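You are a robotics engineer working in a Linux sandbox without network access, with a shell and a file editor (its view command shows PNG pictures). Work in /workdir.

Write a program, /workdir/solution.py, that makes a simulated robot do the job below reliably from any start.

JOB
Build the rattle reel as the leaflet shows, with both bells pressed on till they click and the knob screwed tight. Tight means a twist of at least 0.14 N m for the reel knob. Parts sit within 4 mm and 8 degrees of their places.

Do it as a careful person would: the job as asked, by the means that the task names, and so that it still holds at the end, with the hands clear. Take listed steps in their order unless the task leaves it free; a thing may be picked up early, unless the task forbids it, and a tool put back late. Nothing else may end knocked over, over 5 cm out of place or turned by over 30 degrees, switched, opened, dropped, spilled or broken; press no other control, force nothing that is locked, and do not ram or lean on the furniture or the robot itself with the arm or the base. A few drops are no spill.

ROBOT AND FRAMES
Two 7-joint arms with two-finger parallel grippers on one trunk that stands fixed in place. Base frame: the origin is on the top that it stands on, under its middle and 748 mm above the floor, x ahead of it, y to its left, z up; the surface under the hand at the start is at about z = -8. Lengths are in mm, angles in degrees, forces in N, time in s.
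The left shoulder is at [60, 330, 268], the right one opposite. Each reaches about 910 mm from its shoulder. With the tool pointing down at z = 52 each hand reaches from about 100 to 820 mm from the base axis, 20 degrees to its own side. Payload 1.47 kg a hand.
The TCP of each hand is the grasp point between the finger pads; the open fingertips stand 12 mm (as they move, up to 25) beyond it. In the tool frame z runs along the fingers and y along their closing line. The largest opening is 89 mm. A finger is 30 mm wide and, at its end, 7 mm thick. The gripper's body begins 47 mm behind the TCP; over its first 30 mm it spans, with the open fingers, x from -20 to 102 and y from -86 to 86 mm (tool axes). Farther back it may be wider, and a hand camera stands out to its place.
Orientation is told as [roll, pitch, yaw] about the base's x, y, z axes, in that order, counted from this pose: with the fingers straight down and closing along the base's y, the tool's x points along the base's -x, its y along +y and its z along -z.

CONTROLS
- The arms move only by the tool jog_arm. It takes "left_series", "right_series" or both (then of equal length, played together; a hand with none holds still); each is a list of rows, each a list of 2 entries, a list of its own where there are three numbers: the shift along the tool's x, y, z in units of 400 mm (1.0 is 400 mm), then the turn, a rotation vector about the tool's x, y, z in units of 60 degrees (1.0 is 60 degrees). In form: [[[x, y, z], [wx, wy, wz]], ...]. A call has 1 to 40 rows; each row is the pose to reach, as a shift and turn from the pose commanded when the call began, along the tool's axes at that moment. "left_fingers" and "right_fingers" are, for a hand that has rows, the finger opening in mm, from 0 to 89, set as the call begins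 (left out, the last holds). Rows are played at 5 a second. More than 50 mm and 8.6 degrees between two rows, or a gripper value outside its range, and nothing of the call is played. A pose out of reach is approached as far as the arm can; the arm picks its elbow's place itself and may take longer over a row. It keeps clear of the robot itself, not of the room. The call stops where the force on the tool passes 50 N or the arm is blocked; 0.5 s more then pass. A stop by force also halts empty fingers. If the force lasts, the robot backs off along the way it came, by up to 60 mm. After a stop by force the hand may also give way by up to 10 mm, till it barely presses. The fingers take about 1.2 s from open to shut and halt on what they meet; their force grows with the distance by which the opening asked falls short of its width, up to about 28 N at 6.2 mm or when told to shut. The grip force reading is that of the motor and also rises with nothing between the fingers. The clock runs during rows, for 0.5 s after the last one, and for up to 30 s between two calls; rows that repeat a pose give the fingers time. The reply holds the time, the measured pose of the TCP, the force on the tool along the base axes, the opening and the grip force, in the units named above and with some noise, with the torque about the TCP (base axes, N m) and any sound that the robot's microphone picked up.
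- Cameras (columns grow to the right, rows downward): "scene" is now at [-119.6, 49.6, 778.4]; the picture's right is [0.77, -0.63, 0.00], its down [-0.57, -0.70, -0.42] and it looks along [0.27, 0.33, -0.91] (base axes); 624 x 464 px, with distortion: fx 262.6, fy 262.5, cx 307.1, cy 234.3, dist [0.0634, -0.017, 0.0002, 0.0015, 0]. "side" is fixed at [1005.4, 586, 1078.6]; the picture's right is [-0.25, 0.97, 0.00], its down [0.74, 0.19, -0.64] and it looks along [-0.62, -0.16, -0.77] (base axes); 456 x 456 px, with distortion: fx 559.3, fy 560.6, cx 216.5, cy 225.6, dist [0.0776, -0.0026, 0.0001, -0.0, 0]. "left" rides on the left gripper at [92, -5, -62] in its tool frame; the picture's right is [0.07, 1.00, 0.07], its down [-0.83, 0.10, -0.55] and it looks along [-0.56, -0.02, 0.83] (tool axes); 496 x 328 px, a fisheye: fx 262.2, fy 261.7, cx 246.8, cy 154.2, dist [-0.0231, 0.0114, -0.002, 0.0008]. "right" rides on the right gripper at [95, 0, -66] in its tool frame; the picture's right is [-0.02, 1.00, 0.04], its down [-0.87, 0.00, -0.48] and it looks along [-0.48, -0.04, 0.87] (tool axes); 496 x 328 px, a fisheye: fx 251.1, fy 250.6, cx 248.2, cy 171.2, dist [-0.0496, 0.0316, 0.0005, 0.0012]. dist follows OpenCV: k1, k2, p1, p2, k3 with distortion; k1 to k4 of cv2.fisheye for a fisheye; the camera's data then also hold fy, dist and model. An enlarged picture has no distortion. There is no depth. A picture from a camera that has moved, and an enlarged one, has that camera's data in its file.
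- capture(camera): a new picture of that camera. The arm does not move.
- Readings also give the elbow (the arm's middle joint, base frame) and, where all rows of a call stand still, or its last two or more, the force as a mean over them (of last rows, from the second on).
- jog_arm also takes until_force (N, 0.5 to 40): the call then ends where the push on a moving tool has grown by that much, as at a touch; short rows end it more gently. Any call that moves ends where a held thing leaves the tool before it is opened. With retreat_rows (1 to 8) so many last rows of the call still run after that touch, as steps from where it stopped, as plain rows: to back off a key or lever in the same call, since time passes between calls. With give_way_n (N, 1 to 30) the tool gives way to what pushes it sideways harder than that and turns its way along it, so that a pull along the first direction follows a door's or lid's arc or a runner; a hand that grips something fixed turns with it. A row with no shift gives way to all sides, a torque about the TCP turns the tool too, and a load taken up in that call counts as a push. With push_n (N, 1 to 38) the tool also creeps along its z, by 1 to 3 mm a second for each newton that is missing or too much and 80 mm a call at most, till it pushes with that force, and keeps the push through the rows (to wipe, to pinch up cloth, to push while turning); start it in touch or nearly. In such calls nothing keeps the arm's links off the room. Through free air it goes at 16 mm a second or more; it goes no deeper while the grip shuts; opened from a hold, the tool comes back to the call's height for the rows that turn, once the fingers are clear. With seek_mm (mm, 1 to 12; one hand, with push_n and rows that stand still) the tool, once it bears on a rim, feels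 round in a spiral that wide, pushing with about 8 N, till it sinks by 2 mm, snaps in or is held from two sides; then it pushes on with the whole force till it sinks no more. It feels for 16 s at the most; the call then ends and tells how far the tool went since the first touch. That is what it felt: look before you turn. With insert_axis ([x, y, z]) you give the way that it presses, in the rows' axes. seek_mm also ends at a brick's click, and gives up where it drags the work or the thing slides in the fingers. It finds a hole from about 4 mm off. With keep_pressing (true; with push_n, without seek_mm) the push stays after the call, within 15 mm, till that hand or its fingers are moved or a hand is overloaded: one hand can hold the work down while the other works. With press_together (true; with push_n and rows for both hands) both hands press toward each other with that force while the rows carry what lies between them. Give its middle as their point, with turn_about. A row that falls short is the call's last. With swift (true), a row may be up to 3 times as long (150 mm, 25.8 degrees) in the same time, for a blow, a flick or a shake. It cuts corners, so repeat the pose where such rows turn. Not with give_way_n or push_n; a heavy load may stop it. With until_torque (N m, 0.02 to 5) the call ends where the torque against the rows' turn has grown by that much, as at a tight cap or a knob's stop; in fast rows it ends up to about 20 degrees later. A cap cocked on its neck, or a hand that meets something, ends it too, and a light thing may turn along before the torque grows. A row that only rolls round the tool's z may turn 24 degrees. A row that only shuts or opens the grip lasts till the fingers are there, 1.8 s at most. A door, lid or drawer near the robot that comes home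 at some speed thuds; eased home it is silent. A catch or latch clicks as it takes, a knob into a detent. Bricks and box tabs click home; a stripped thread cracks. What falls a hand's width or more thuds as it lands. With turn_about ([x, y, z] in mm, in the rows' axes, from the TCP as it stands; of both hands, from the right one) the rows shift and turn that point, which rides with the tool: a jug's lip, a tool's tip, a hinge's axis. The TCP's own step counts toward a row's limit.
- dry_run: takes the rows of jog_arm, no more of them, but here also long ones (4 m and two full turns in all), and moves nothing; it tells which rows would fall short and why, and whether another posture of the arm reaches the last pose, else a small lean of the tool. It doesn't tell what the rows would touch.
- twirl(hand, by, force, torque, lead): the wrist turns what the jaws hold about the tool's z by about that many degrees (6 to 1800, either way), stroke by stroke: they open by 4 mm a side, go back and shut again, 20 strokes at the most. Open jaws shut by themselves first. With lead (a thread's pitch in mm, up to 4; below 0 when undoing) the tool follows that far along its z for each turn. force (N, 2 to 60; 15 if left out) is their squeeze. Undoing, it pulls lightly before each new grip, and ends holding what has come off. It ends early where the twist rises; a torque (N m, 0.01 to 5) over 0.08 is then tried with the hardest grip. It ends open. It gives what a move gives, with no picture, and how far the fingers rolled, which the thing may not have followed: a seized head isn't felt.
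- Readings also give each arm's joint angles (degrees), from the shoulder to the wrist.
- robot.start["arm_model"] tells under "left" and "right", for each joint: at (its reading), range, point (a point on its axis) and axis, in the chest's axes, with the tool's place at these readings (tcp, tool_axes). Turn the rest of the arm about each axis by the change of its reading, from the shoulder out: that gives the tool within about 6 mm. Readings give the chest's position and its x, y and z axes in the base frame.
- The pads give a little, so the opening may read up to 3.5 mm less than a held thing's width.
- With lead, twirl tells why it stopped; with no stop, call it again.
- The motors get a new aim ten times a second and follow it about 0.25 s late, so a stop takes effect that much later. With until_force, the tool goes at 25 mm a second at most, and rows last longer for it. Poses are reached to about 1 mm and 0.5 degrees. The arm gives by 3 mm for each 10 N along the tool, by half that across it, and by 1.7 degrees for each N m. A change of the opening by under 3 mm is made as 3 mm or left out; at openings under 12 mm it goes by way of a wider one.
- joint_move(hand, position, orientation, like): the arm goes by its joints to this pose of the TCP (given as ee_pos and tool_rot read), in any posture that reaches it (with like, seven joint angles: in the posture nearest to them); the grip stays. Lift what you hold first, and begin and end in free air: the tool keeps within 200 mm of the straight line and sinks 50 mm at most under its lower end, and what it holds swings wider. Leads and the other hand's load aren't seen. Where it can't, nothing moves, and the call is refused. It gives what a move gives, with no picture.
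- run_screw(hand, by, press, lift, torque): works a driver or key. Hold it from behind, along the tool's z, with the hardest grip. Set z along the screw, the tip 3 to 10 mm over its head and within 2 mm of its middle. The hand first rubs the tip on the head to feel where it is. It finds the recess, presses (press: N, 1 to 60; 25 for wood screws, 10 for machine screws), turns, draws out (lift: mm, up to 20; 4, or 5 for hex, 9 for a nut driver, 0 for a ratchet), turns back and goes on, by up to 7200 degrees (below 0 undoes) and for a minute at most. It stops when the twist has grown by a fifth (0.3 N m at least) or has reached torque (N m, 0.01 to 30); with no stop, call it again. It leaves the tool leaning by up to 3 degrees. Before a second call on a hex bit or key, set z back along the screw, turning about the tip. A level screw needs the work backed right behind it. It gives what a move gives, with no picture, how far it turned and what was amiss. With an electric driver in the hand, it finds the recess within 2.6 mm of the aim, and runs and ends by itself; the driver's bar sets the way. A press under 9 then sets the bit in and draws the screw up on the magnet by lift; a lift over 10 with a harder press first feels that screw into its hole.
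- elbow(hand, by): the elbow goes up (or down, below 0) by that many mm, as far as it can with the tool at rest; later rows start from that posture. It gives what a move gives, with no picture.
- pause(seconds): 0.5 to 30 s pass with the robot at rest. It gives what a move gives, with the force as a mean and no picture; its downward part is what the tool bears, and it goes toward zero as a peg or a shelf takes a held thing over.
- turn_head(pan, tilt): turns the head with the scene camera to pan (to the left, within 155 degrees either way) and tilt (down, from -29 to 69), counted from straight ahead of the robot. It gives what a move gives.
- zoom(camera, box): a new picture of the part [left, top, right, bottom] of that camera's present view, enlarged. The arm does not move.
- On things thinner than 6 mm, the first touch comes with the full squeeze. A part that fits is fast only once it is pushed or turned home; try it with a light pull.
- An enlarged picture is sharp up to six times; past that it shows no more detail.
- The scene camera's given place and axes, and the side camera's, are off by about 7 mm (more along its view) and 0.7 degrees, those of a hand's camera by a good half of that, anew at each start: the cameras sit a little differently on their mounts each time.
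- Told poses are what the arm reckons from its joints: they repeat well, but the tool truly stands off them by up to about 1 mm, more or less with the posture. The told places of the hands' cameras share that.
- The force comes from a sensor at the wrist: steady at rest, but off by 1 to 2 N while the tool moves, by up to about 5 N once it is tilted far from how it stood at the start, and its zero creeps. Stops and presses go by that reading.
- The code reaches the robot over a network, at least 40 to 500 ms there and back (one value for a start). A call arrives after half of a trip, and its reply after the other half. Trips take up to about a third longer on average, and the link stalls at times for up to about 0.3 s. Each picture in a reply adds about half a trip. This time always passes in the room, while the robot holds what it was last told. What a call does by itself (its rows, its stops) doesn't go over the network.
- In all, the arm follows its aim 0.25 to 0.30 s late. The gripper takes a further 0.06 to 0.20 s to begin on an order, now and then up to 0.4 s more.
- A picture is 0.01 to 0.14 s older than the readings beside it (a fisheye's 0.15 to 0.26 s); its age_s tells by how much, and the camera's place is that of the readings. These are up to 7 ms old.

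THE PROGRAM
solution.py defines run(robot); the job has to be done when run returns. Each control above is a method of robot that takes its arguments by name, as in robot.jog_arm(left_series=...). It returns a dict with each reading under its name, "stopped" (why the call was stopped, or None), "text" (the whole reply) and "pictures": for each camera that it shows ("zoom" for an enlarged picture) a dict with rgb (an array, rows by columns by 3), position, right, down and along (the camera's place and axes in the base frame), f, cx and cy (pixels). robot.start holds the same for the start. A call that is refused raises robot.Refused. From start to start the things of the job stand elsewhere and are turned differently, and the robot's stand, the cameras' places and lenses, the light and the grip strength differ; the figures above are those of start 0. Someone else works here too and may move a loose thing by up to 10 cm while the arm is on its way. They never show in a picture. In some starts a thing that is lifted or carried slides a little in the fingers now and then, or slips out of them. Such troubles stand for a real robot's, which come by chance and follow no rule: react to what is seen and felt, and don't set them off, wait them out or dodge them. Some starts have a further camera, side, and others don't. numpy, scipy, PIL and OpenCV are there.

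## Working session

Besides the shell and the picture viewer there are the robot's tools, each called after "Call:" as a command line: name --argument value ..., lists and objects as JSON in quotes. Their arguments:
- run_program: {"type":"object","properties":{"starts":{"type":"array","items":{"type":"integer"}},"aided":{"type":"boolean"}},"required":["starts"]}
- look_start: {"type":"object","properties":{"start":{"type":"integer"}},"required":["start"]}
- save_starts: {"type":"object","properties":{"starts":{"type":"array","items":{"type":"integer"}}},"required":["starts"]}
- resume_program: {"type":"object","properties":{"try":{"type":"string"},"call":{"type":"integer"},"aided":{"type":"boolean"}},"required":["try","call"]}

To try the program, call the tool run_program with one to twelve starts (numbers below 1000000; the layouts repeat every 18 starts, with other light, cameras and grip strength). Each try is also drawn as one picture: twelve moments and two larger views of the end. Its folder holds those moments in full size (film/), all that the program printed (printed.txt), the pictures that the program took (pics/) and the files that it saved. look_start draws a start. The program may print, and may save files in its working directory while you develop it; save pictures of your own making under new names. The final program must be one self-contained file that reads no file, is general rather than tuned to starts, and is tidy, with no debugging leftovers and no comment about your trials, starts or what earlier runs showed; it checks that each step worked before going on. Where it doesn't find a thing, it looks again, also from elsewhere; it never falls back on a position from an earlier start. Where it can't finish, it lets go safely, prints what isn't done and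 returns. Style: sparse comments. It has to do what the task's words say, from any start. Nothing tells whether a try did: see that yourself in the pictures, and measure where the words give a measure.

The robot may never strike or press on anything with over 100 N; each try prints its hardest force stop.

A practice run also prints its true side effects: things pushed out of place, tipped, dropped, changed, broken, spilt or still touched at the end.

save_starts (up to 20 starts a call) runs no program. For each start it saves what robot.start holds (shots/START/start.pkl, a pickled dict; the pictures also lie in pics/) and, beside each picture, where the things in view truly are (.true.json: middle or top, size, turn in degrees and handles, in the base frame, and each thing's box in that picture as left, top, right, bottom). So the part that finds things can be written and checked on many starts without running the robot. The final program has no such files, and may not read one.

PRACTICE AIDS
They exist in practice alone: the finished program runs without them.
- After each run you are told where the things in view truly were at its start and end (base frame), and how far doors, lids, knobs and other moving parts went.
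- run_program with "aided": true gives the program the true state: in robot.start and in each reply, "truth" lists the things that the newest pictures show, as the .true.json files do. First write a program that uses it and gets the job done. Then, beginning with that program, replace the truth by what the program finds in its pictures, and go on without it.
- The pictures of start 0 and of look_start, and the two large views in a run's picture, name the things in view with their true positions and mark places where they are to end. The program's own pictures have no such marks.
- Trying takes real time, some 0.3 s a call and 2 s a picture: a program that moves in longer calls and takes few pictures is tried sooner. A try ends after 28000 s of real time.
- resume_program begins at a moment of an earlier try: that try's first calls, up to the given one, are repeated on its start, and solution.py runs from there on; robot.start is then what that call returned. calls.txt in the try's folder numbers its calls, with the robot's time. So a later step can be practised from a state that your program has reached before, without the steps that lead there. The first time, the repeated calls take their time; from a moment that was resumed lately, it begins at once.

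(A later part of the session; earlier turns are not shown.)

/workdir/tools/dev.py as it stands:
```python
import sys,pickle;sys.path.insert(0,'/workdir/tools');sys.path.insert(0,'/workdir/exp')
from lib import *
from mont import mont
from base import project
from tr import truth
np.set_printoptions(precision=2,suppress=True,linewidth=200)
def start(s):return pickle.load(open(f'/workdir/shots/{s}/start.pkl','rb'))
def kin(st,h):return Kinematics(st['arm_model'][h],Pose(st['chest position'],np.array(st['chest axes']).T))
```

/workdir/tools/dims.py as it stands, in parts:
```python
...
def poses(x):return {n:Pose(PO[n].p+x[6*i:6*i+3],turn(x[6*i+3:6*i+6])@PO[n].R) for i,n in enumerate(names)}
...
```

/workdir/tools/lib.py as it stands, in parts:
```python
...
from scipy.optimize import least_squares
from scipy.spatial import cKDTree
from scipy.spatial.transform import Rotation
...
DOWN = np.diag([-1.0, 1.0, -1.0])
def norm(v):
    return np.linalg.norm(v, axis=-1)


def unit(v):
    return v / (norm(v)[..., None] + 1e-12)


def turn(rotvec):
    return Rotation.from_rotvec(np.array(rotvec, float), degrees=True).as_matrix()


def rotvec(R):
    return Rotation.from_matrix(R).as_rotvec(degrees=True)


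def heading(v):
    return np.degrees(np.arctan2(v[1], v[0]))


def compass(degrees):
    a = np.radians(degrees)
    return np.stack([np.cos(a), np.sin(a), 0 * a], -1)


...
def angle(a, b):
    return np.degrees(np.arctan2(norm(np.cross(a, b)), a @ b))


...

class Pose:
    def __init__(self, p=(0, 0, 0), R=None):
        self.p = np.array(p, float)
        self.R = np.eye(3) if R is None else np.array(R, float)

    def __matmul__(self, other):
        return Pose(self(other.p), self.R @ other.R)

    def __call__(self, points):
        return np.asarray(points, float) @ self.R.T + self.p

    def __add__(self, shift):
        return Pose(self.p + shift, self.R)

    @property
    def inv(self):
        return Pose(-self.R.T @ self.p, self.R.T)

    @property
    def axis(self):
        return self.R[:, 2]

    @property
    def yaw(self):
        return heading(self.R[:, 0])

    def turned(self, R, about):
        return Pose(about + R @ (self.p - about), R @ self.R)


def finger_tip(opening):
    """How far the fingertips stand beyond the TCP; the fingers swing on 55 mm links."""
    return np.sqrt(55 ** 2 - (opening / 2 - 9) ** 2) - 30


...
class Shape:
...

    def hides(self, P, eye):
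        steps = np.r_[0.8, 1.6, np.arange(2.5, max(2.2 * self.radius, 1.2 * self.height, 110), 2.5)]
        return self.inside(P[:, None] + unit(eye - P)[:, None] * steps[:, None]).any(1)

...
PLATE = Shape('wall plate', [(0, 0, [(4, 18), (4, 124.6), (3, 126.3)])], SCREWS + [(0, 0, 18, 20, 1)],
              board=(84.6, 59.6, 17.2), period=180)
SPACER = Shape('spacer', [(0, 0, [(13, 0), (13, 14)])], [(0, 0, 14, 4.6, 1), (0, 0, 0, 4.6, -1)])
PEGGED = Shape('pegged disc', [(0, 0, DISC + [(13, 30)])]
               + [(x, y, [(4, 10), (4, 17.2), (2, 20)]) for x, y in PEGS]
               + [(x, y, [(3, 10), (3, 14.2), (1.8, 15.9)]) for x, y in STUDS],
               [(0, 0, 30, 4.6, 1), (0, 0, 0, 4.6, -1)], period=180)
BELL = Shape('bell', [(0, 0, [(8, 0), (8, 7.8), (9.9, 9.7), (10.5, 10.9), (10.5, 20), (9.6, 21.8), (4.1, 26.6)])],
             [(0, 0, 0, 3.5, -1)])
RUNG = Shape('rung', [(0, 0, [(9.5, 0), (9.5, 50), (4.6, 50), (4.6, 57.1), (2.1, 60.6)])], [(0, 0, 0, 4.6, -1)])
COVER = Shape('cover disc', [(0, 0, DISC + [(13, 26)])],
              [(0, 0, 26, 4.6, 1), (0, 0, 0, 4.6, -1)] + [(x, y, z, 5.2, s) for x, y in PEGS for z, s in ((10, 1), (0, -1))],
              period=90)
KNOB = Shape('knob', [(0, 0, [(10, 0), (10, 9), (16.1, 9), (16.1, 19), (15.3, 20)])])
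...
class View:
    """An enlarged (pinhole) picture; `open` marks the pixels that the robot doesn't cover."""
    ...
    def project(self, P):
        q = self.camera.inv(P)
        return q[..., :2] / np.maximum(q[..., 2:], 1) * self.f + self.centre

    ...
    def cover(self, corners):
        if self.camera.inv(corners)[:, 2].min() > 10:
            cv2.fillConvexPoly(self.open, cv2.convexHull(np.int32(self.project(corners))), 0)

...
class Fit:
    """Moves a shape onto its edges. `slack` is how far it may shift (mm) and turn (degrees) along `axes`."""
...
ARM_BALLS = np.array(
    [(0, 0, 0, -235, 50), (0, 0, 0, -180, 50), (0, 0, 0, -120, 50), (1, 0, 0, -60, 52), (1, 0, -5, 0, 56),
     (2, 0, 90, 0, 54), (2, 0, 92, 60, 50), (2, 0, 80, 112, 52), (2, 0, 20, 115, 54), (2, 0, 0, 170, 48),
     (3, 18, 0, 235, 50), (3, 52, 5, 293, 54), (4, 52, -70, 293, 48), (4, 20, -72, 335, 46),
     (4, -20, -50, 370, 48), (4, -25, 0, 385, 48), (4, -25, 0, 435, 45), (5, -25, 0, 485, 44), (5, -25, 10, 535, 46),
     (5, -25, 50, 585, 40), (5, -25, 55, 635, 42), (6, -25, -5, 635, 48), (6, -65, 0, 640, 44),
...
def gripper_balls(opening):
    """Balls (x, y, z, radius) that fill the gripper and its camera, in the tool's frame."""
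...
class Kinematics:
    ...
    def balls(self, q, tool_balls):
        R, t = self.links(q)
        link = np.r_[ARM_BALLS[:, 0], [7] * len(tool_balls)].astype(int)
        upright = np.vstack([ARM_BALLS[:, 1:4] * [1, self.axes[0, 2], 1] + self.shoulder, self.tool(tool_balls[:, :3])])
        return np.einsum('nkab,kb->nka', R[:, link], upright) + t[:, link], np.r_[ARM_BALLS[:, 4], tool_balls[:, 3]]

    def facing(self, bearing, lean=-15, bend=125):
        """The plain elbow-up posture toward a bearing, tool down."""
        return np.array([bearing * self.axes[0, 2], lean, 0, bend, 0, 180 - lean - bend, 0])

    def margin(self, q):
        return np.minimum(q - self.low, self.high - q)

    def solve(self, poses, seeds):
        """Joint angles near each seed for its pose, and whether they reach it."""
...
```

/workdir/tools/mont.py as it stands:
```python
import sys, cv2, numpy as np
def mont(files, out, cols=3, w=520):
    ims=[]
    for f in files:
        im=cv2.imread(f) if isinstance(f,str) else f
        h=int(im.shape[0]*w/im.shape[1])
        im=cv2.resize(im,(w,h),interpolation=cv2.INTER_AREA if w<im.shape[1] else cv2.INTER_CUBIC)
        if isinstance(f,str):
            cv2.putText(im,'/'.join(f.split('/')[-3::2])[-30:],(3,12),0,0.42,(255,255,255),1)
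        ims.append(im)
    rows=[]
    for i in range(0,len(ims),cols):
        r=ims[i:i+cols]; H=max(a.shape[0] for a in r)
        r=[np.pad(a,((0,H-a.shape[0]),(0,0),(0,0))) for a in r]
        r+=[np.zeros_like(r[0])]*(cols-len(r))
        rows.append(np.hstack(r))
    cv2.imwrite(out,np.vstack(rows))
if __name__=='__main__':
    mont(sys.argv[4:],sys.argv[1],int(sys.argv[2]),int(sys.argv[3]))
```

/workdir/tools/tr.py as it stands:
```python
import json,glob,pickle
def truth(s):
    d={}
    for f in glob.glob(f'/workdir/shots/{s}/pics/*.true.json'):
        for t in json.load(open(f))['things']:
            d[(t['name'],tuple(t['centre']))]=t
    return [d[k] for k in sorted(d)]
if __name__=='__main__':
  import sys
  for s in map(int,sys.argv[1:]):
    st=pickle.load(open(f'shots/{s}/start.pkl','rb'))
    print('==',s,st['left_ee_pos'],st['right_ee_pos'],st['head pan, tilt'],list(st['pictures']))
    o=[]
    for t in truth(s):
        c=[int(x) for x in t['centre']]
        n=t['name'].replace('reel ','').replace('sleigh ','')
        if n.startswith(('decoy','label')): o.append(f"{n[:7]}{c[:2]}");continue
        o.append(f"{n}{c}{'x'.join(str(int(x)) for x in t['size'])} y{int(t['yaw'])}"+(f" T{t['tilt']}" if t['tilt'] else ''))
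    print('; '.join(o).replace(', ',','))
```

View /tmp/a.png

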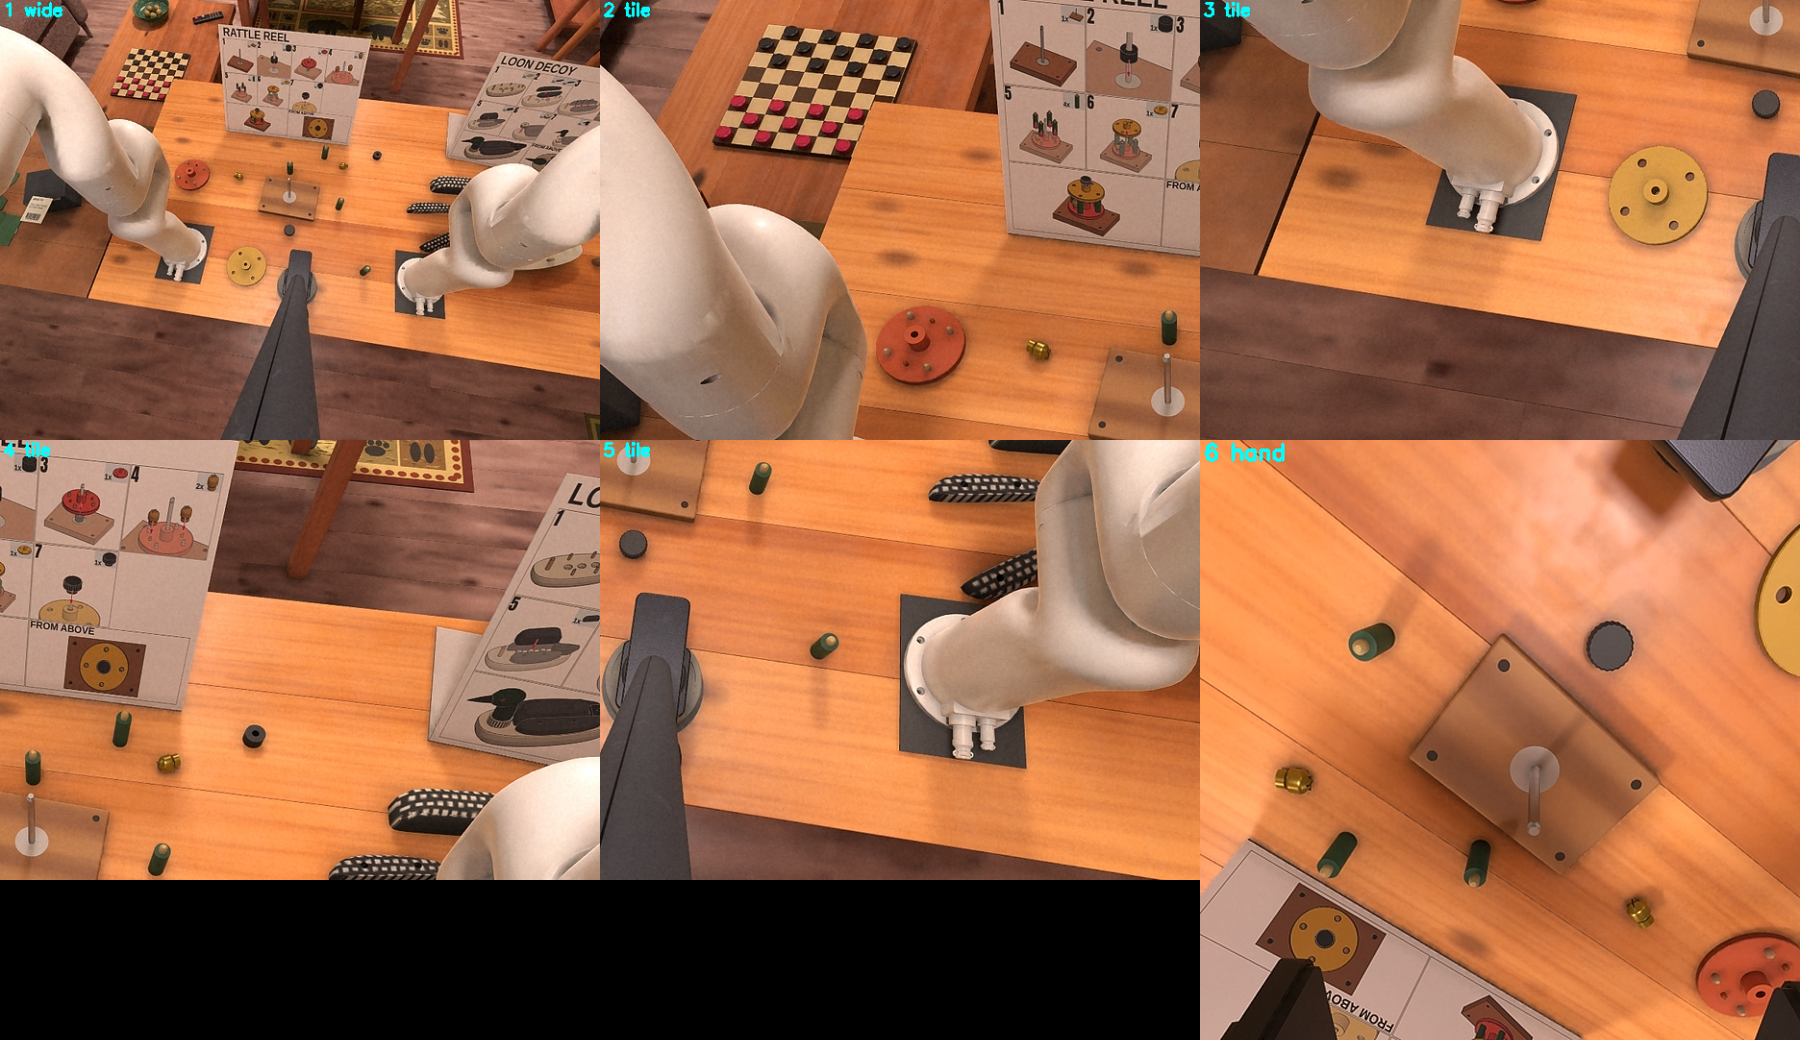

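View /workdir/start0/pics/000_scene.png

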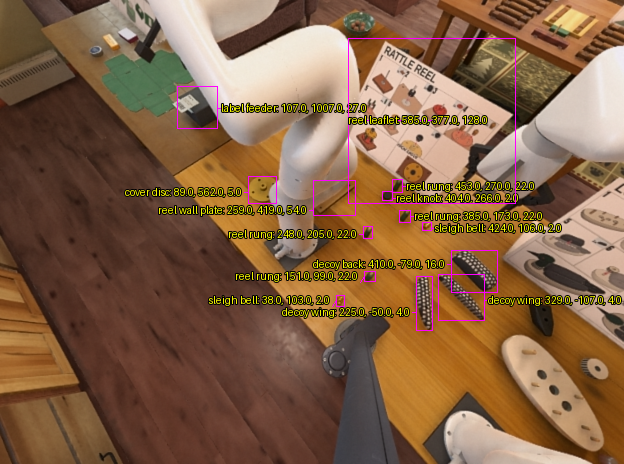

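```bash
cd /workdir && python - <<'E'
import sys;sys.path.insert(0,'tools')
from dev import *
st=start(2)
print(st['arm_model']['left']['range'])
for c in('left','scene'):
    print({k:v for k,v in st['pictures'][c].items() if k!='rgb'})
L=pickle.load(open('runs/006_start5/log.pkl','rb'))
print({k:v for k,v in L[6]['pic'].items() if k!='rgb'})
print(L[6]['st']['text'])
print(truth(2)[0])
import time
k=kin(st,'left');P=[Pose([300+i*.1,100,50],DOWN) for i in range(1000)]
t=time.time();q,ok=k.solve(P,[k.facing(-30)]*1000);print(time.time()-t,ok.sum());t=time.time();b,r=k.balls(q,gripper_balls(40));print(time.time()-t,b.shape)
E
cat tools/dims.py | head -60
```

```text
[[-175.0, 175.0], [-116.0, 118.0], [-175.0, 175.0], [-3.0, 181.0], [-175.0, 175.0], [-95.0, 178.0], [-175.0, 175.0]]
{'position': array([297.7,  72.2, 409.2]), 'right': array([0.04, 1.  , 0.05]), 'down': array([ 0.86, -0.05,  0.51]), 'along': array([ 0.52,  0.02, -0.86]), 'f': 244.4, 'cx': 256.1, 'cy': 163.6, 'fy': 244.0, 'dist': array([-0.02,  0.03, -0.  ,  0.  ]), 'model': 'fisheye', 'age_s': 0.241}
{'position': array([-93.2,  -3.6, 780.9]), 'right': array([-0.05, -1.  ,  0.  ]), 'down': array([-0.89,  0.05, -0.45]), 'along': array([ 0.45, -0.02, -0.89]), 'f': 285.5, 'cx': 310.3, 'cy': 229.5, 'fy': 286.0, 'dist': array([ 0.04,  0.  , -0.  ,  0.  ,  0.  ]), 'model': 'radial', 'age_s': 0.041}
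{'position': array([144.6, -32.2, 406.7]), 'right': array([-0.6 ,  0.8 , -0.05]), 'down': array([0.68, 0.54, 0.5 ]), 'along': array([ 0.43,  0.26, -0.86]), 'f': 418.4, 'cx': 254.3, 'cy': 349.4, 'age_s': 0.21}
t: 16.1
left_ee_pos: [209.6, 21.9, 339.6]
left_tool_rot: [0.2, -0.1, 35.9]
left_wrist_force: [0.3, -0.1, 0.1]
left_torque: [0.02, 0.05, 0.0]
left_opening: 88.7
left_gripper_force: 0.0
left_joint angles: [58.3, -26.3, 4.5, 123.6, 2.0, 82.8, -82.0]
left_elbow: [12.9, 398.0, 554.0]
right_ee_pos: [24.2, -748.1, 396.0]
right_tool_rot: [-0.1, 0.0, -136.9]
right_wrist_force: [0.2, -0.2, 0.1]
right_torque: [0.02, 0.03, 0.0]
right_opening: 88.7
right_gripper_force: 0.1
right_joint angles: [-89.8, -10.0, -4.5, 100.0, -0.8, 89.9, -137.3]
right_elbow: [56.1, -331.1, 566.0]
chest position: [0.1, -0.1, 267.7]
chest axes: [[1.0, 0.0, 0.0], [0.0, 1.0, 0.0], [0.0, 0.0, 1.0]]
head pan, tilt: [7.6, 69.1]
{'name': 'axle spacer', 'centre': [183.0, 120.0, 3.0], 'size': [26.0, 26.0, 14.0], 'yaw': -139.0, 'tilt': 0, 'foot_top_z': [-4.0, 10.0], 'box': [267, -43, 286, -25]}
0.01464080810546875 1000
0.012595176696777344 (1000, 152, 3)
import sys,pickle;sys.path.insert(0,'/workdir/tools')
from lib import *
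from mont import mont
np.set_printoptions(precision=2,suppress=True,linewidth=200)
L=pickle.load(open('/workdir/runs/004_start2/log.pkl','rb'))
def cam(p):
    U,_,V=np.linalg.svd(np.array([p['right'],p['down'],p['along']]).T);return Pose(p['position'],U@V)
V=[View(l['pic'],cam(l['pic'])) for l in L];C=[v.camera for v in V]
D=dict(ph=16,sx=70,sy=45,sr=4.3,br=20,bz=16.2,ar=4,at=126,atr=3,ac=1.5,
 dR=54,dt=7,hr=13,hh=30,hole=4.6,pR=40,pr=4.4,pt=17,ptr=2.1,pc=4,sR=33,str_=3,st=14,sttr=2,
 cR=54,ct=7,chr_=13,chh=26,chole=4.6,cpR=40,cpr=5,
 kr=15.7,kh=20.5,kb=8,kbr=9.5,ktr=14.7,spr=13,sph=14,sphole=4.6,rr=9.5,rh=50,rpr=4.5,rt=60.5,rtr=2.1,
 bc=8,bch=7.4,bR=10.4,b1=10.5,b2=20,b3r=3.5,bt=26.5)
def shapes(d):
    globals().update(d)
    return dict(plate=Shape('',[(0,0,[(ar,ph),(ar,at-ac),(atr,at)])],[(a*sx,b*sy,ph,sr,1) for a in(-1,1) for b in(-1,1)]+[(0,0,bz,br,1)]),
    peg=Shape('',[(0,0,[(dR,0),(dR,dt),(hr,dt),(hr,hh)])]+[(x,y,[(pr,dt),(pr,pt-pc),(ptr,pt)]) for x,y in around(pR,(0,90,180,270))]+[(x,y,[(str_,dt),(str_,st-1.7),(sttr,st)]) for x,y in around(sR,(45,225))],[(0,0,hh,hole,1)]),
    cover=Shape('',[(0,0,[(cR,0),(cR,ct),(chr_,ct),(chr_,chh)])],[(0,0,chh,chole,1)]+[(x,y,ct,cpr,1) for x,y in around(cpR,(0,90,180,270))]),
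    knob=Shape('',[(0,0,[(kbr,0),(kbr,kb),(kr,kb),(kr,kh-1),(ktr,kh)])]),
    spacer=Shape('',[(0,0,[(spr,0),(spr,sph)])],[(0,0,sph,sphole,1)]),
    rung=Shape('',[(0,0,[(rr,0),(rr,rh),(rpr,rh),(rpr,rt-3.5),(rtr,rt)])]),
    bell=Shape('',[(0,0,[(bc,0),(bc,bch),(bR-.6,b1-1.2),(bR,b1),(bR,b2),(bR-.9,b2+1.8),(b3r,bt)])]))
s=0.983
def up(x,y,a):return Pose([x,y,-4],turn(Z*a))
PO=dict(plate=up(276,-40,-94),peg=up(407,141,-38),cover=up(227,214,-74),knob=up(432,35,0),spacer=up(183,120,0),rung=up(419,-91,0))
Rb=turn(Z*-44)@turn(Y*94);PO['bell']=Pose(np.array([293,-174,6])-13*Rb[:,2],Rb)
use=[(i,l['tag'].replace('tip','plate')) for i,l in enumerate(L)]
cal=np.zeros(6);names=list(PO);keys=list(D)
def setcal(c):
    for v,c0 in zip(V,C):v.camera=c0@Pose(c[:3],turn(c[3:]))
def poses(x):return {n:Pose(PO[n].p+x[6*i:6*i+3],turn(x[6*i+3:6*i+6])@PO[n].R) for i,n in enumerate(names)}
x=np.r_[np.zeros(6+6*len(names)),list(D.values())];x0=x.copy();n0=6+6*len(names)
pri=np.r_[5,5,5,.5,.5,.5,np.concatenate([[.6,.6,.6,.3,.3,3] if n!='bell' else [1,1,1,3,3,3] for n in names]),[2.]*len(D)]
for k in('sx','at'):pri[n0+keys.index(k)]=.3
for it in range(12):
    S=shapes(dict(zip(keys,x[n0:])));setcal(x[:6]);Q=poses(x[6:])
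    M=[]
    for i,n in use:
        if it==0:
            if L[i]['tag'] not in('plate','peg','cover'):M.append(None);continue
            f=Fit(S[n],[V[i]],Q[n],s,[5,5,1,.1,.1,1],reach=8);f=Fit(S[n],[V[i]],f.pose,s,[5,5,3,.5,.5,1],reach=3);m=f.found[0];q=f.pose
        else: q=Q[n];m=V[i].match(S[n],q,s,max(2.5,V[i].pixels_per_mm(q.p)*2/it))
        M.append(m)
    def res(x):
        S=shapes(dict(zip(keys,x[n0:])));setcal(x[:6]);Q=poses(x[6:]);o=[]
        for (i,n),m in zip(use,M):
            if m is None:continue
            sh=S[n];sh.hides=lambda P,e:np.zeros(len(P),bool)
            P,_=sh.edges(Q[n].inv(V[i].camera.p)/s)
            j=norm(P[None]-m[0][:,None]).argmin(1)
            o.append(((V[i].project(Q[n](P[j]*s))-m[1])*m[2]).sum(1)/V[i].pixels_per_mm(Q[n].p))
        return np.concatenate(o)
    r=res(x);st_=np.concatenate([m[3] for m in M if m is not None])
    J=np.stack([(res(x+1e-4*e)-r)/1e-4 for e in np.eye(len(x))],1);J[abs(J)>50]=0
    for _ in range(5):
        w=st_/(1+(r/(3 if it==0 else max(.25,1/it)))**2)**2/.5**2
        p2=pri.copy()
        if it<2:p2[n0:]=.01
        d=-np.linalg.solve(J.T@(J*w[:,None])+np.diag(p2**-2),J.T@(w*r)+(x-x0)/p2**2);x=x+d;r=r+J@d
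    print(it,np.median(abs(r)),x[:6])
```

```bash
cd /workdir && python - <<'E'
import re
s=open('src/20_shapes.py').read()
s=s.replace('''    def hides(self, P, eye):''','''    def distance(self, P):
        gap = box_distance(P, (0, 0, self.board[2] / 2), np.multiply(self.board, (1, 1, 0.5))) if self.board else np.inf
        for x, y, o in self.bodies:
            flat = np.stack([np.hypot(P[..., 0] - x, P[..., 1] - y), P[..., 2]], -1)
            for (r0, z0), (r1, z1) in zip(o, o[1:]):
                gap = np.minimum(gap, box_distance(flat, (0, (z0 + z1) / 2), (max(r0, r1), (z1 - z0) / 2)))
        return gap

    def hull(self):
        """Points round the main body."""
        return np.vstack([r * compass(np.arange(0, 360, 30)) + z * Z for r, z in self.bodies[0][2]])

    def hides(self, P, eye):''')
open('src/20_shapes.py','w').write(s)
s=open('src/10_geom.py').read()
s=s.replace('''class Pose:''','''def box_distance(P, centre, half):
    d = abs(P - centre) - half
    return norm(np.maximum(d, 0)) + np.minimum(d.max(-1), 0)


def line_distance(P, a, b):
    along = np.clip((P - a) @ (b - a) / ((b - a) @ (b - a) + 1e-9), 0, 1)
    return norm(P - a - along[..., None] * (b - a))


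class Pose:''')
s=s.replace('''def finger_tip(opening):''','''def leaning(yaw, lean):
    """Tool axes with the camera toward `yaw` and raised by `lean`; the fingers close level."""
    return turn(Z * (yaw + 180)) @ turn(Y * lean) @ DOWN


def finger_tip(opening):''')
open('src/10_geom.py','w').write(s)
E
cat > src/45_room.py <<'E'
# ---------------------------------------------------------------- what stands about

class Part:
    def __init__(self, shape, pose):
        self.shape, self.pose, self.fitted = shape, pose, False


class Room:
    def __init__(self, pan):
        self.table, self.size, self.pan = -5.0, 0.98, pan
        self.parts, self.leaflets, self.clutter = [], [], None

    def middle(self, part):
        return part.pose(Z * self.size * (18 if part.shape is PLATE else part.shape.height / 2))

    def mast_distance(self, P):
        P = P @ turn(Z * self.pan)
        foot = box_distance(np.stack([norm(P[..., :2]), P[..., 2]], -1), (0, 0), (56, 75))
        bracket = box_distance(P, (-19, 0, 90), (93, 27, 18))
        return np.minimum(np.minimum(foot, bracket), line_distance(P, 100 * Z, 760 * Z - 130 * X) - 28)

    def distances(self, P, skip=()):
        """From the points to each thing on the table in turn."""
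        yield self.mast_distance(P)
        for leaflet in self.leaflets:
            Q = leaflet.inv(P)
            yield np.maximum(box_distance(Q, (0, 102, 0), (222, 104, 280)), Q @ [0, -0.87, 0.5] - 6)
        for part in self.parts:
            if part not in skip:
                gap = norm(P - part.pose.p) - np.hypot(part.shape.radius, part.shape.height)
                near = gap < 60
                gap[near] = part.shape.distance(part.pose.inv(P[near]) / self.size) * self.size
                yield gap
        if self.clutter:
            gap = P[..., 2] - self.table - CLUTTER_HEIGHT
            near = gap < 60
            gap[near] = np.maximum(gap[near], self.clutter.query(P[near][:, :2])[0] - 3)
            yield gap


CLUTTER_HEIGHT = 70


E
cat > src/60_hand.py <<'E'
# ---------------------------------------------------------------- moving a hand

class Trouble(Exception):
    """A step didn't work out."""


def camera_pose(picture):
    return Pose(picture['position'], turn(rotvec(np.array([picture[k] for k in ('right', 'down', 'along')]).T)))


class Rig:
    """The robot and its newest readings."""

    def __init__(self, robot):
        self.robot, self.state = robot, dict(robot.start)
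        self.room = Room(self.state['head pan, tilt'][0])
        self.hands = left, right = Hand(self, 'left'), Hand(self, 'right')
        left.other, right.other = right, left

    def call(self, name, **arguments):
        try:
            reply = getattr(self.robot, name)(**arguments)
        except self.robot.Refused as refusal:
            raise Trouble(f'{name} was refused: {refusal}') from refusal
        self.state.update(reply)
        return reply


class Hand:
    def __init__(self, rig, side):
        self.rig, self.room, self.side, self.other = rig, rig.room, side, None
        chest = Pose(rig.state['chest position'], np.array(rig.state['chest axes']).T)
        self.arm = Kinematics(rig.state['arm_model'][side], chest)
        self.parked = self.arm.facing(95 * np.sign(self.arm.shoulder[1]), -10, 100)
        self.lens = rig.state['pictures'][side]
        self.camera = self.pose.inv @ camera_pose(self.lens)
        self.mount, self.calibrated = Pose(), False
        self.aim = self.pose
        self.load, self.grip = None, None

    def read(self, name):
        return np.array(self.rig.state[f'{self.side}_{name}'], float)

    @property
    def pose(self):
        return Pose(self.read('ee_pos'), Rotation.from_euler('xyz', self.read('tool_rot'), degrees=True).as_matrix() @ DOWN)

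    @property
    def joints(self):
        return self.read('joint angles')

    @property
    def opening(self):
        return float(self.read('opening'))

    def jog(self, poses, fingers=None, **options):
        rows = [self.aim.inv @ pose for pose in poses]
        options[f'{self.side}_series'] = [[(row.p / 400).tolist(), (rotvec(row.R) / 60).tolist()] for row in rows]
        if fingers is not None:
            options[f'{self.side}_fingers'] = float(fingers)
        reply = self.rig.call('jog_arm', **options)
        miss = poses[-1].inv @ self.pose
        arrived = not reply['stopped'] and 'push_n' not in options and norm(miss.p) < 3 and norm(rotvec(miss.R)) < 2
        self.aim = poses[-1] if arrived else self.pose
        return arrived

    def line(self, goal, step=20, **options):
        """Goes straight to the goal, easing in and out; tells whether it got there."""
        shift, spin = goal.p - self.aim.p, rotvec(goal.R @ self.aim.R.T)
        rows = int(min(39, 1 + np.pi / 2 * max(norm(shift) / step, norm(spin) / 8)))
        shares = (1 - np.cos(np.pi * np.r_[1:rows + 1, rows] / rows)) / 2
        return self.jog([Pose(self.aim.p + a * shift, turn(a * spin) @ self.aim.R) for a in shares], **options)

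    def shift(self, by, step=20, **options):
        return self.line(self.aim + by, step, **options)

    def settle(self, goal, within=0.35):
        for _ in range(4):
            miss = goal.p - self.pose.p
            if norm(miss * [1, 1, 0.6]) < within:
                break
            if norm(miss) > 6:
                raise Trouble('the arm fell short')
            self.shift(0.85 * miss)

    def fingers(self, opening):
        self.jog([self.aim], opening)

    def balls(self, opening):
        balls = gripper_balls(opening)
        if self.load:
            hull = self.grip(self.load.shape.hull() * self.room.size)
            balls = np.vstack([balls, np.c_[hull, np.full(len(hull), 2.0)]])
        return balls

    def crowding(self, q, tool_balls, skip=(), berth=0):
        """How near each posture comes to things: 0 is clear of all, inf is touching."""
        P, r = self.arm.balls(q, tool_balls)
        base, wrist = slice(0, 10), np.r_[19:len(ARM_BALLS), len(ARM_BALLS) + np.flatnonzero(tool_balls[:, 3] > 8)]
        own = (norm(P[:, wrist, None] - P[:, None, base]) - r[wrist, None] - r[base]).min((1, 2))
        P, r = P[:, 5:], r[5:]
        other, other_r = self.other.arm.balls(self.other.parked[None], np.zeros((0, 4)))
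        gap, nearest = cKDTree(other[0]).query(P)
        least, ample = np.where(r > 39, 8, r / 8), np.maximum(8 + r, berth)
        near = [(1 - (d - r - least) / ample).max(1)
                for d in itertools.chain([gap - other_r[nearest] - 10], self.room.distances(P, (*skip, self.load)))]
        near = np.maximum(np.array(near + [1 - (own - 10) / 40]), 0)
        sunk = (P[..., 2] - r - least < self.room.table).any(1)
        return np.where(sunk | (near > 1).any(0), np.inf, (near ** 2).sum(0))

    def strain(self, q):
        stops = np.maximum(0, 1 - self.arm.margin(q) / [25, 15, 25, 15, 25, 15, 35]) ** 2
        straight = np.maximum(0, 1 - abs(q[:, [3, 5]] - [22, 0]) / [20, 25]) ** 2
        return 4 * stops.sum(1) + 4 * straight.sum(1) + 0.3 * ((q[:, [2, 4]] / 60) ** 2).sum(1)

    def appraise(self, tracks, opening, skip=()):
        """For each track (a few tool poses in a row) its cost, and the best posture to begin it in."""
        seeds = np.array([self.arm.facing(heading(t[0](-200 * Z) - self.arm.shoulder)) for t in tracks])
        q = (seeds[:, None] + ELBOWS).reshape(-1, 7)
        cost, first = np.zeros(len(q)), None
        for stage in zip(*tracks):
            live = np.flatnonzero(cost < np.inf)
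            if len(live):
                new, reached = self.arm.solve([stage[i // len(ELBOWS)] for i in live], q[live])
                reached &= first is None or abs(new - q[live]).max(1) < 60
                q[live], cost[live[~reached]] = new, np.inf
                live = live[reached]
            if len(live):
                here = self.strain(q[live]) + 3 * self.crowding(q[live], gripper_balls(opening), skip)
                cost[live] += here / len(tracks[0]) ** 0.5
            first = q.copy() if first is None else first
        best = np.arange(len(tracks)) * len(ELBOWS) + cost.reshape(len(tracks), -1).argmin(1)
        return cost[best], first[best]

    def leg_cost(self, a, b):
        span = abs(b - a) / [1, 1, 1, 1, 1.5, 1.5, 3]
        q = np.linspace(a, b, int(span.max() / 2) + 3)
        tcp = self.arm.balls(q, np.zeros((1, 4)))[0][:, -1]
        if line_distance(tcp, tcp[0], tcp[-1]).max() > 160 or tcp[:, 2].min() < tcp[[0, -1], 2].min() - 35:
            return np.inf
        return 1 + span.max() / 50 + 2 * self.crowding(q, self.balls(self.opening), berth=35)[1:-1].sum()

    def travel(self, goal):
        """Goes by the joints to a posture, through higher ones where things are in the way."""
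        if abs(self.other.joints - self.other.parked)[:6].max() > 15 and goal is not self.parked:
            self.other.park()
        ends = np.array([self.joints, goal])
        if goal is self.parked:
            ends[1, 6] = ends[0, 6]
        if abs(ends[0] - ends[1]).max() < 0.3:
            return
        raised, reached = self.arm.solve([self.arm.pose(q) + h * Z for h in (60, 130, 250) for q in ends], np.tile(ends, (3, 1)))
        plain = np.linspace(*ends, 4) * [1, 0, 0, 0, 0, 0, 1] + self.arm.facing(0, -25, 115)
        stops = np.vstack([ends, raised[reached], plain])
        cost = 1 + (abs(stops[:, None] - stops) / [1, 1, 1, 1, 1.5, 1.5, 3]).max(2) / 50
        known, here = set(), 0
        while here != 1:
            total, before = dijkstra(cost, indices=1, return_predecessors=True)
            if total[here] == np.inf:
                raise Trouble('no free way for the arm')
            route = [here]
            while route[-1] != 1:
                route.append(before[route[-1]])
            new = {tuple(sorted(leg)) for leg in zip(route, route[1:])} - known
            known |= new
            for i, j in new:
                cost[i, j] = cost[j, i] = self.leg_cost(stops[i], stops[j])
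            if not new:
                try:
                    self.joint_move(stops[route[1]])
                    here = route[1]
                except Trouble:
                    cost[here, route[1]] = cost[route[1], here] = np.inf

    def joint_move(self, q):
        pose = self.arm.pose(q)
        self.rig.call('joint_move', hand=self.side, position=pose.p.tolist(), like=q.tolist(),
                      orientation=Rotation.from_matrix(pose.R @ DOWN).as_euler('xyz', degrees=True).tolist())
        self.aim = self.pose
        if norm(self.pose.p - pose.p) > 8:
            raise Trouble('the arm was stopped on its way')

    def park(self):
        self.travel(self.parked)

    def look(self, point, radius):
        """An enlarged picture of what lies within `radius` of the point, with the fingers masked."""
        tool, lens = self.pose, self.lens
        ray = (tool @ self.mount @ self.camera).inv(point)
        extent = np.array(lens['rgb'].shape[1::-1])
        half = np.clip(lens['f'] * np.arctan(radius / norm(ray)), 25, extent[1] / 2)
        centre = [lens['cx'], lens['cy']] + lens['f'] * np.radians(angle(ray, Z)) * unit(ray[:2])
        centre = np.clip(centre, half, extent - half)
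        box = [int(a) for a in (*(centre - half), *(centre + half))]
        picture = self.rig.call('zoom', camera=self.side, box=box)['pictures']['zoom']
        view = View(picture, tool @ self.mount @ tool.inv @ camera_pose(picture), tool)
        y, tip, spare = self.opening / 2, finger_tip(self.opening), 1 if self.calibrated else 6
        for side in (-1, 1):
            view.cover(tool([(x, side * (y + out), z) for x in (-16 - spare, 16 + spare) for out, z in
                             ((-spare, tip + spare), (8 + spare, tip + spare), (14 + spare, tip - 10), (30, tip - 60), (-spare, tip - 60))]))
        return view


ELBOWS = np.outer([0, -1, 1], [40, 0, -45, 0, 0, 0, 0])


E
sed -i 's/^from scipy.spatial import cKDTree/from scipy.sparse.csgraph import dijkstra\nfrom scipy.spatial import cKDTree/' src/10_geom.py
cat > exp/devlog.py <<'E'
# ---- dev instrumentation
import pickle,time
np.set_printoptions(precision=2,suppress=True,linewidth=200)
LOG=[];OUT=open('out.txt','w');RIG=[None]
def say(*a):
    print(f"[{RIG[0].state['t']:.0f}]" if RIG[0] else '',*a,file=OUT,flush=True)
_call=Rig.call
def call(self,name,**k):
    RIG[0]=self
    try:r=_call(self,name,**k)
    except Trouble as e:say('REFUSED',e);raise
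    self.n=getattr(self,'n',0)+1
    extra=[l for l in r['text'].split('\n') if not l.startswith(('t:','left','right','chest','head'))]
    if name not in('zoom','capture') and(extra or r['stopped']):
        h=k.get('hand') or('left' if 'left_series' in k else 'right')
        say(f'  #{self.n}',name,{a:b for a,b in k.items() if 'series' not in a and a not in('position','orientation','like','insert_axis')},' | '.join(extra)[:420],r[h+'_ee_pos'],'F',r[h+'_wrist_force'],'T',r[h+'_torque'])
    return r
Rig.call=call
VIEWS=[]
_vi=View.__init__
def vi(self,*a,**k):
    _vi(self,*a,**k);self.id=len(VIEWS);VIEWS.append(self);self.marks=[]
View.__init__=vi
def dump():
    pickle.dump([dict(rgb=v.rgb.astype(np.uint8),open=v.open>0,f=v.f,c=v.centre,cam=(v.camera.p,v.camera.R),tool=v.tool and(v.tool.p,v.tool.R),marks=v.marks) for v in VIEWS],open('views.pkl','wb'))
_fi=Fit.__init__
def fi(self,shape,views,pose,size,*a,**k):
    _fi(self,shape,views,pose,size,*a,**k);i=0
    for v,f in zip(views,self.found):
        n=len(f[0])
        if hasattr(v,'marks'):v.marks.append((shape.name,v.project(self.pose(f[0]*size)).astype(np.float32),self.support[i:i+n].astype(np.float32),self.score,self.pose.p,self.pose.R,size,pose.p,pose.R))
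        i+=n
Fit.__init__=fi
NAMES={'reel wall plate':PLATE,'axle spacer':SPACER,'pegged disc':PEGGED,'reel rung':RUNG,'cover disc':COVER,'sleigh bell':BELL,'reel knob':KNOB}
def from_truth(room,truth):
    for t in truth:
        c=np.array(t['centre'],float)
        if t['name']=='reel wall plate':room.size=t['size'][0]/170;room.table=t['foot_top_z'][0]
    for t in truth:
        c=np.array(t['centre'],float)
        if t['name'] in NAMES:
            s=NAMES[t['name']];R=turn(Z*t['yaw'])@turn(Y*t['tilt']);p=c-R[:,2]*s.height*room.size/2
            room.parts.append(Part(s,Pose(p,R)))
        if t['name']=='reel leaflet':
            room.leaflets.append(Pose(c*[1,1,0]+Z*room.table-compass(t['yaw']+90)*t['size'][1]/2,turn(Z*t['yaw'])))
E
cat > exp/touch.py <<'E'
def run(robot):
    rig=Rig(robot);RIG[0]=rig;room=rig.room;from_truth(room,robot.start['truth'])
    L,R=rig.hands
    for h in rig.hands:h.shift(Z*(400-h.pose.p[2]),45)
    R.park()
    spot=np.array([400,330,room.table])
    L.fingers(20)
    for lean in (0,15,30,45,57,65,70,0,-15,-30,-40,-45,-50):
        Rr=leaning(90,lean);corner=np.array([-16*np.sign(lean),0,25])
        goal=Pose(spot-Rr@corner,Rr)
        t=time.time();c,q=L.appraise([[goal+60*Z,goal+20*Z]],20)
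        if c[0]==np.inf:say('inf',lean);continue
        L.travel(q[0]);say('lean',lean,'cost',c,q[0].round(),L.joints,time.time()-t)
        L.line(goal+20*Z,15);ok=L.shift(-14*Z,2,until_force=4)
        say(' after jog',L.joints,ok,L.pose.p-goal.p)
        rig.call('pause',seconds=.5);f0=L.read('wrist_force')
        for k in range(14):
            if not ok:break
            L.jog([L.aim+(-.8*Z)]*3);f=L.read('wrist_force')-f0
            if f[2]>.5:say('   dz',round(L.pose.p[2]-goal.p[2],2),'aim',round(L.aim.p[2]-goal.p[2],2),f,L.read('torque'),L.opening)
            if f[2]>4:break
        L.shift(60*Z)
    say(room.table)
E
cat > mk.sh <<'E'
#!/bin/bash
# dev build: libs + instrumentation + experiment
cd /workdir; cat src/[1-8]*.py > tools/lib.py; cat src/[1-8]*.py exp/devlog.py "$@" > solution.py; python -c "import ast;ast.parse(open('solution.py').read())"
E
chmod +x mk.sh; ./mk.sh exp/touch.py; python - <<'E'
import sys;sys.path.insert(0,'tools')
from dev import *
print(leaning(90,35),leaning(180,0))
E
```

```text
[[ 0.    1.    0.  ]
 [ 0.82 -0.    0.57]
 [ 0.57  0.   -0.82]] [[-1.  0.  0.]
 [ 0.  1.  0.]
 [ 0.  0. -1.]]
```

Call:
run_program --starts '[2]' --aided true

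```text
start 2: the program ran to its end; ended at 324 s after 207 calls; force stops 0; side effects: none; picture: runs/007_start2/film.png
truly, at the start (base frame, mm): reel wall plate middle [276.0, -40.0, 58.0], turned -94.0 degrees; axle spacer middle [183.0, 120.0, 3.0], turned -139.0 degrees; pegged disc middle [407.0, 141.0, 11.0], turned -38.0 degrees; reel rung middle [310.0, -320.0, 26.0], turned 119.0 degrees; reel rung middle [139.0, -50.0, 26.0], turned 1.0 degrees; reel rung middle [474.0, -63.0, 26.0], turned 3.0 degrees; reel rung middle [419.0, -91.0, 26.0], turned 100.0 degrees; cover disc middle [227.0, 214.0, 9.0], turned -74.0 degrees; sleigh bell middle [453.0, -288.0, 6.0], turned 141.0 degrees; sleigh bell middle [293.0, -174.0, 6.0], turned -44.0 degrees; reel knob middle [432.0, 35.0, 6.0], turned -133.0 degrees; reel leaflet middle [624.0, -135.0, 119.0], turned -87.0 degrees; decoy wing middle [325.0, -520.0, 7.0], turned -127.0 degrees; decoy back middle [461.0, -547.0, 19.0], turned -132.0 degrees; decoy wing middle [239.0, -502.0, 7.0], turned -116.0 degrees
truly, at the end (base frame, mm): reel wall plate middle [276.0, -40.0, 58.0], turned -94.0 degrees; axle spacer middle [183.0, 120.0, 3.0], turned -139.0 degrees; pegged disc middle [407.0, 141.0, 11.0], turned -38.0 degrees; reel rung middle [310.0, -320.0, 26.0], turned 119.0 degrees; reel rung middle [139.0, -50.0, 26.0], turned 1.0 degrees; reel rung middle [474.0, -63.0, 26.0], turned 3.0 degrees; reel rung middle [419.0, -91.0, 26.0], turned 100.0 degrees; cover disc middle [227.0, 214.0, 9.0], turned -74.0 degrees; sleigh bell middle [453.0, -288.0, 6.0], turned 141.0 degrees; sleigh bell middle [293.0, -174.0, 6.0], turned -44.0 degrees; reel knob middle [432.0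, 35.0, 6.0], turned -133.0 degrees; label feeder middle [107.0, 584.0, 33.0], turned -70.0 degrees
```

```bash
cd /workdir && cut -c1-260 runs/007_start2/out.txt
```

```text
[16] lean 0 cost [0.] [ -0.  -9.   0. 154.  -0.  35.  90.] [  2.6  -9.1  -2.9 154.6  -0.4  34.4  90. ] 3.1756298542022705
[21]  after jog [  2.6   1.4  -2.4 155.8  -0.5  22.7  90.9] True [-0.2 -0.5  6.3]
[34]    dz -0.3 aim -1.2 [0.  0.  2.2] [0.03 0.08 0.01] 19.6
[35]    dz -0.3 aim -2.0 [-1.6  0.7  5.8] [-0.08  0.07  0.  ] 19.6
[38] lean 15 cost [0.08] [  3.  -8.   3. 153. -24.  39. 114.] [  0.1  -8.    5.1 152.7 -22.8  39.1 113.4] 1.1381824016571045
[44]  after jog [ -1.5   2.    4.7 153.5 -32.2  29.  122.2] True [-0.3   0.02  5.91]
[57]    dz -0.59 aim -1.2 [-0.5  0.7  2.8] [-0.05  0.06  0.  ] 19.6
[58]    dz -0.59 aim -2.0 [-0.6  0.6  3.1] [-0.05  0.05  0.  ] 19.6
[60]    dz -0.69 aim -2.8 [-1.7  0.8  5.8] [-0.04  0.14 -0.01] 20.0
[63] lean 30 cost [0.21] [ 10.  -3.   5. 148. -39.  50. 134.] [  2.3  -3.1  12.8 148.5 -38.4  49.8 134. ] 0.8308069705963135
[68]  after jog [  1.7   6.9  11.5 147.9 -47.2  43.8 143.5] True [0.1  0.84 6.75]
[83]    dz -0.65 aim -2.0 [-0.7  0.1  3. ] [-0.01  0.02 -0.02] 19.6
[84]    dz -0.65 aim -2.8 [-1.9  0.3  6.1] [ 0.02  0.05 -0.01] 19.6
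[88] lean 45 cost [0.52] [ 60.   7. -36. 143. -43.  61. 145.] [ 59.3   6.9 -35.2 142.6 -42.6  61.  144.9] 1.3324766159057617
[93]  after jog [ 57.1  17.6 -33.6 142.8 -41.7  50.8 147.8] True [0.   0.36 6.11]
[105]    dz -0.99 aim -0.4 [-0.5  0.5  1.2] [-0.04 -0.08 -0.07] 19.6
[106]    dz -0.99 aim -1.2 [-0.9  0.6  3.8] [ 0.   -0.04 -0.04] 19.6
[108]    dz -0.99 aim -2.0 [-1.7  0.9  7.2] [ 0.02 -0.03 -0.06] 19.6
[111] lean 57 cost [1.38] [ 66.  18. -36. 138. -41.  68. 149.] [ 66.6  17.8 -36.6 137.7 -40.9  67.4 148.5] 1.003110408782959
[116]  after jog [ 63.7  28.  -33.7 136.7 -38.5  59.  151. ] True [-0.4  -0.15  5.77]
[129]    dz -0.93 aim -1.2 [ 0.6 -0.2  2.6] [-0.02 -0.01 -0.04] 19.6
[130]    dz -0.93 aim -2.0 [ 0.3 -0.3  4.4] [ 0.03 -0.01 -0.04] 19.6
[134] lean 65 cost [3.16] [ 68.  25. -35. 134. -40.  72. 150.] [ 67.5  25.2 -34.2 133.8 -39.9  72.3 150.5] 0.6511435508728027
[139]  after jog [ 64.7  34.8 -31.3 131.9 -37.6  65.3 153.1] True [0.1  0.4  6.03]
[153]    dz -0.97 aim -2.0 [-0.7  0.1  3.7] [-0.02 -0.02 -0.13] 19.6
[155]    dz -0.97 aim -2.8 [-0.4 -0.1  3.6] [ 0.01  0.   -0.09] 19.6
[156]    dz -1.07 aim -3.6 [-1.3 -0.3  6.9] [ 0.07  0.   -0.14] 19.6
[159] lean 70 cost [4.3] [ 70.  30. -35. 132. -39.  75. 151.] [ 68.   29.9 -32.9 131.2 -39.4  75.3 151.6] 0.719944953918457
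[164]  after jog [ 65.2  38.9 -30.1 129.1 -37.1  68.9 154.1] True [-0.2   0.52  6.21]
[176]    dz 0.21 aim -0.4 [0.1 0.2 2.1] [-0.25 -0.06 -0.13] 19.6
[177]    dz -0.59 aim -1.2 [0.1 0.5 3.4] [-0.41 -0.07 -0.14] 19.6
[179]    dz -0.79 aim -2.0 [-0.8  0.3  5.4] [-0.49 -0.07 -0.22] 19.6
[185] lean 0 cost [0.] [ -0.  -9.   0. 154.  -0.  35.  90.] [  0.1  -9.3  -0.1 154.6  -0.1  34.5  89.9] 3.134296417236328
[190]  after jog [  0.    1.6   0.1 155.9  -0.2  22.4  90.5] True [-0.3 -0.4  5.1]
[202]    dz -0.1 aim -0.4 [0.5 0.  3.1] [0.01 0.08 0.01] 19.6
[203]    dz -0.1 aim -1.2 [-0.2 -0.1  3.4] [0.04 0.01 0.01] 19.6
[204]    dz -0.1 aim -2.0 [-1.1 -0.2  6.1] [0.05 0.1  0.01] 20.0
[208] lean -15 cost [0.08] [ -3.  -8.  -3. 153.  24.  39.  66.] [  2.2  -8.1  -7.6 152.8  22.6  38.9  66.7] 0.8455054759979248
[213]  after jog [  3.7   2.2  -7.1 153.2  32.3  29.6  57.7] True [0.1  0.18 6.51]
[221]    dz 2.31 aim 2.0 [0.1 0.2 0.6] [ 0.    0.01 -0.02] 19.6
[226]    dz -0.49 aim -1.2 [-0.1  0.   1.3] [ 0.06 -0.05  0.01] 19.6
[228]    dz -0.49 aim -2.0 [-0.9 -0.2  3.5] [ 0.05 -0.04  0.02] 19.6
[229]    dz -0.59 aim -2.8 [-1.9  0.   6.5] [0.02 0.03 0.01] 19.6
[232] lean -30 cost [0.21] [-10.  -3.  -5. 148.  39.  50.  46.] [ -0.1  -3.3 -14.8 148.5  38.1  49.7  46.1] 0.8072657585144043
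[237]  after jog [  0.4   7.  -13.7 147.9  47.1  44.   36.7] True [-0.8   0.36  5.95]
[251]    dz -0.95 aim -1.2 [-0.4 -0.2  1.5] [ 0.07 -0.03 -0.01] 19.6
[252]    dz -0.95 aim -2.0 [-0.8 -0.4  3.3] [ 0.04 -0.02 -0.02] 19.6
[253]    dz -1.05 aim -2.8 [-1.4 -0.8  5.6] [ 0.02 -0.06  0.02] 19.6
[256] lean -40 cost [0.26] [-16.   2.  -6. 144.  44.  59.  36.] [ -3.4   2.6 -18.2 144.3  44.8  59.8  35.6] 0.8119709491729736
[262]  after jog [ -3.6  12.5 -16.6 143.6  52.8  55.   26.8] True [-0.1  -0.21  5.46]
[275]    dz -1.04 aim -1.2 [-0.4  0.3  1.7] [ 0.08  0.01 -0.01] 19.6
[276]    dz -1.04 aim -2.0 [-1.  -0.1  3.7] [0.09 0.01 0.  ] 19.6
[278]    dz -1.04 aim -2.8 [-2.2 -0.2  6.6] [0.04 0.   0.04] 19.6
[281] lean -45 cost [0.28] [-18.   6.  -6. 142.  46.  64.  32.] [-17.7   5.6  -6.6 142.4  46.5  63.9  32.4] 1.0859994888305664
[286]  after jog [-17.5  15.2  -5.8 141.2  51.6  58.5  25. ] True [0.5  0.24 5.81]
[299]    dz -1.09 aim -1.2 [-0.4 -0.2  2.7] [ 0.09  0.02 -0.04] 19.6
[301]    dz -1.09 aim -2.0 [-1.  -0.6  3.7] [ 0.08  0.01 -0.02] 19.6
[302]    dz -1.19 aim -2.8 [-1.5 -0.7  6.9] [ 0.09  0.06 -0.04] 19.6
[305] lean -50 cost [0.3] [-21.   9.  -7. 140.  48.  69.  29.] [-19.4   9.4  -7.9 139.9  48.2  69.   28.8] 0.701622486114502
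[310]  after jog [-19.5  18.6  -6.9 138.6  52.6  64.1  21.5] True [0.7  0.03 6.77]
[319]    dz 2.17 aim 1.2 [-0.2 -0.7  1.9] [ 0.28  0.03 -0.03] 19.6
[321]    dz 1.77 aim 0.4 [-0.6 -1.4  3.2] [0.42 0.06 0.  ] 19.6
[322]    dz 1.17 aim -0.4 [-0.9 -1.6  4.4] [0.54 0.12 0.04] 19.6
[324] -4.0
```

```bash
cd /workdir
python - <<'E'
import sys;sys.path.insert(0,'tools')
from dev import *
L=pickle.load(open('runs/006_start5/log.pkl','rb'))
a=L[4]['pic']['rgb'][20:280,20:240,::-1];b=L[2]['pic']['rgb'][0:260,404:624,::-1]
mont([b,a],'/tmp/a.png',2,800)
E
ls runs/003_start2/pics runs/002_start0/pics | head -40
```

```text
runs/002_start0/pics:
000_left.json
000_left.png
000_right.json
000_right.png
000_scene.json
000_scene.png
000_side.json
000_side.png
001_zoom.json
001_zoom.png
002_zoom.json
002_zoom.png
003_zoom.json
003_zoom.png
004_zoom.json
004_zoom.png
005_zoom.json
005_zoom.png
006_zoom.json
006_zoom.png
007_zoom.json
007_zoom.png
008_zoom.json
008_zoom.png
009_zoom.json
009_zoom.png
010_zoom.json
010_zoom.png
011_zoom.json
011_zoom.png

runs/003_start2/pics:
000_left.json
000_left.png
000_right.json
000_right.png
000_scene.json
000_scene.png
000_side.json
```

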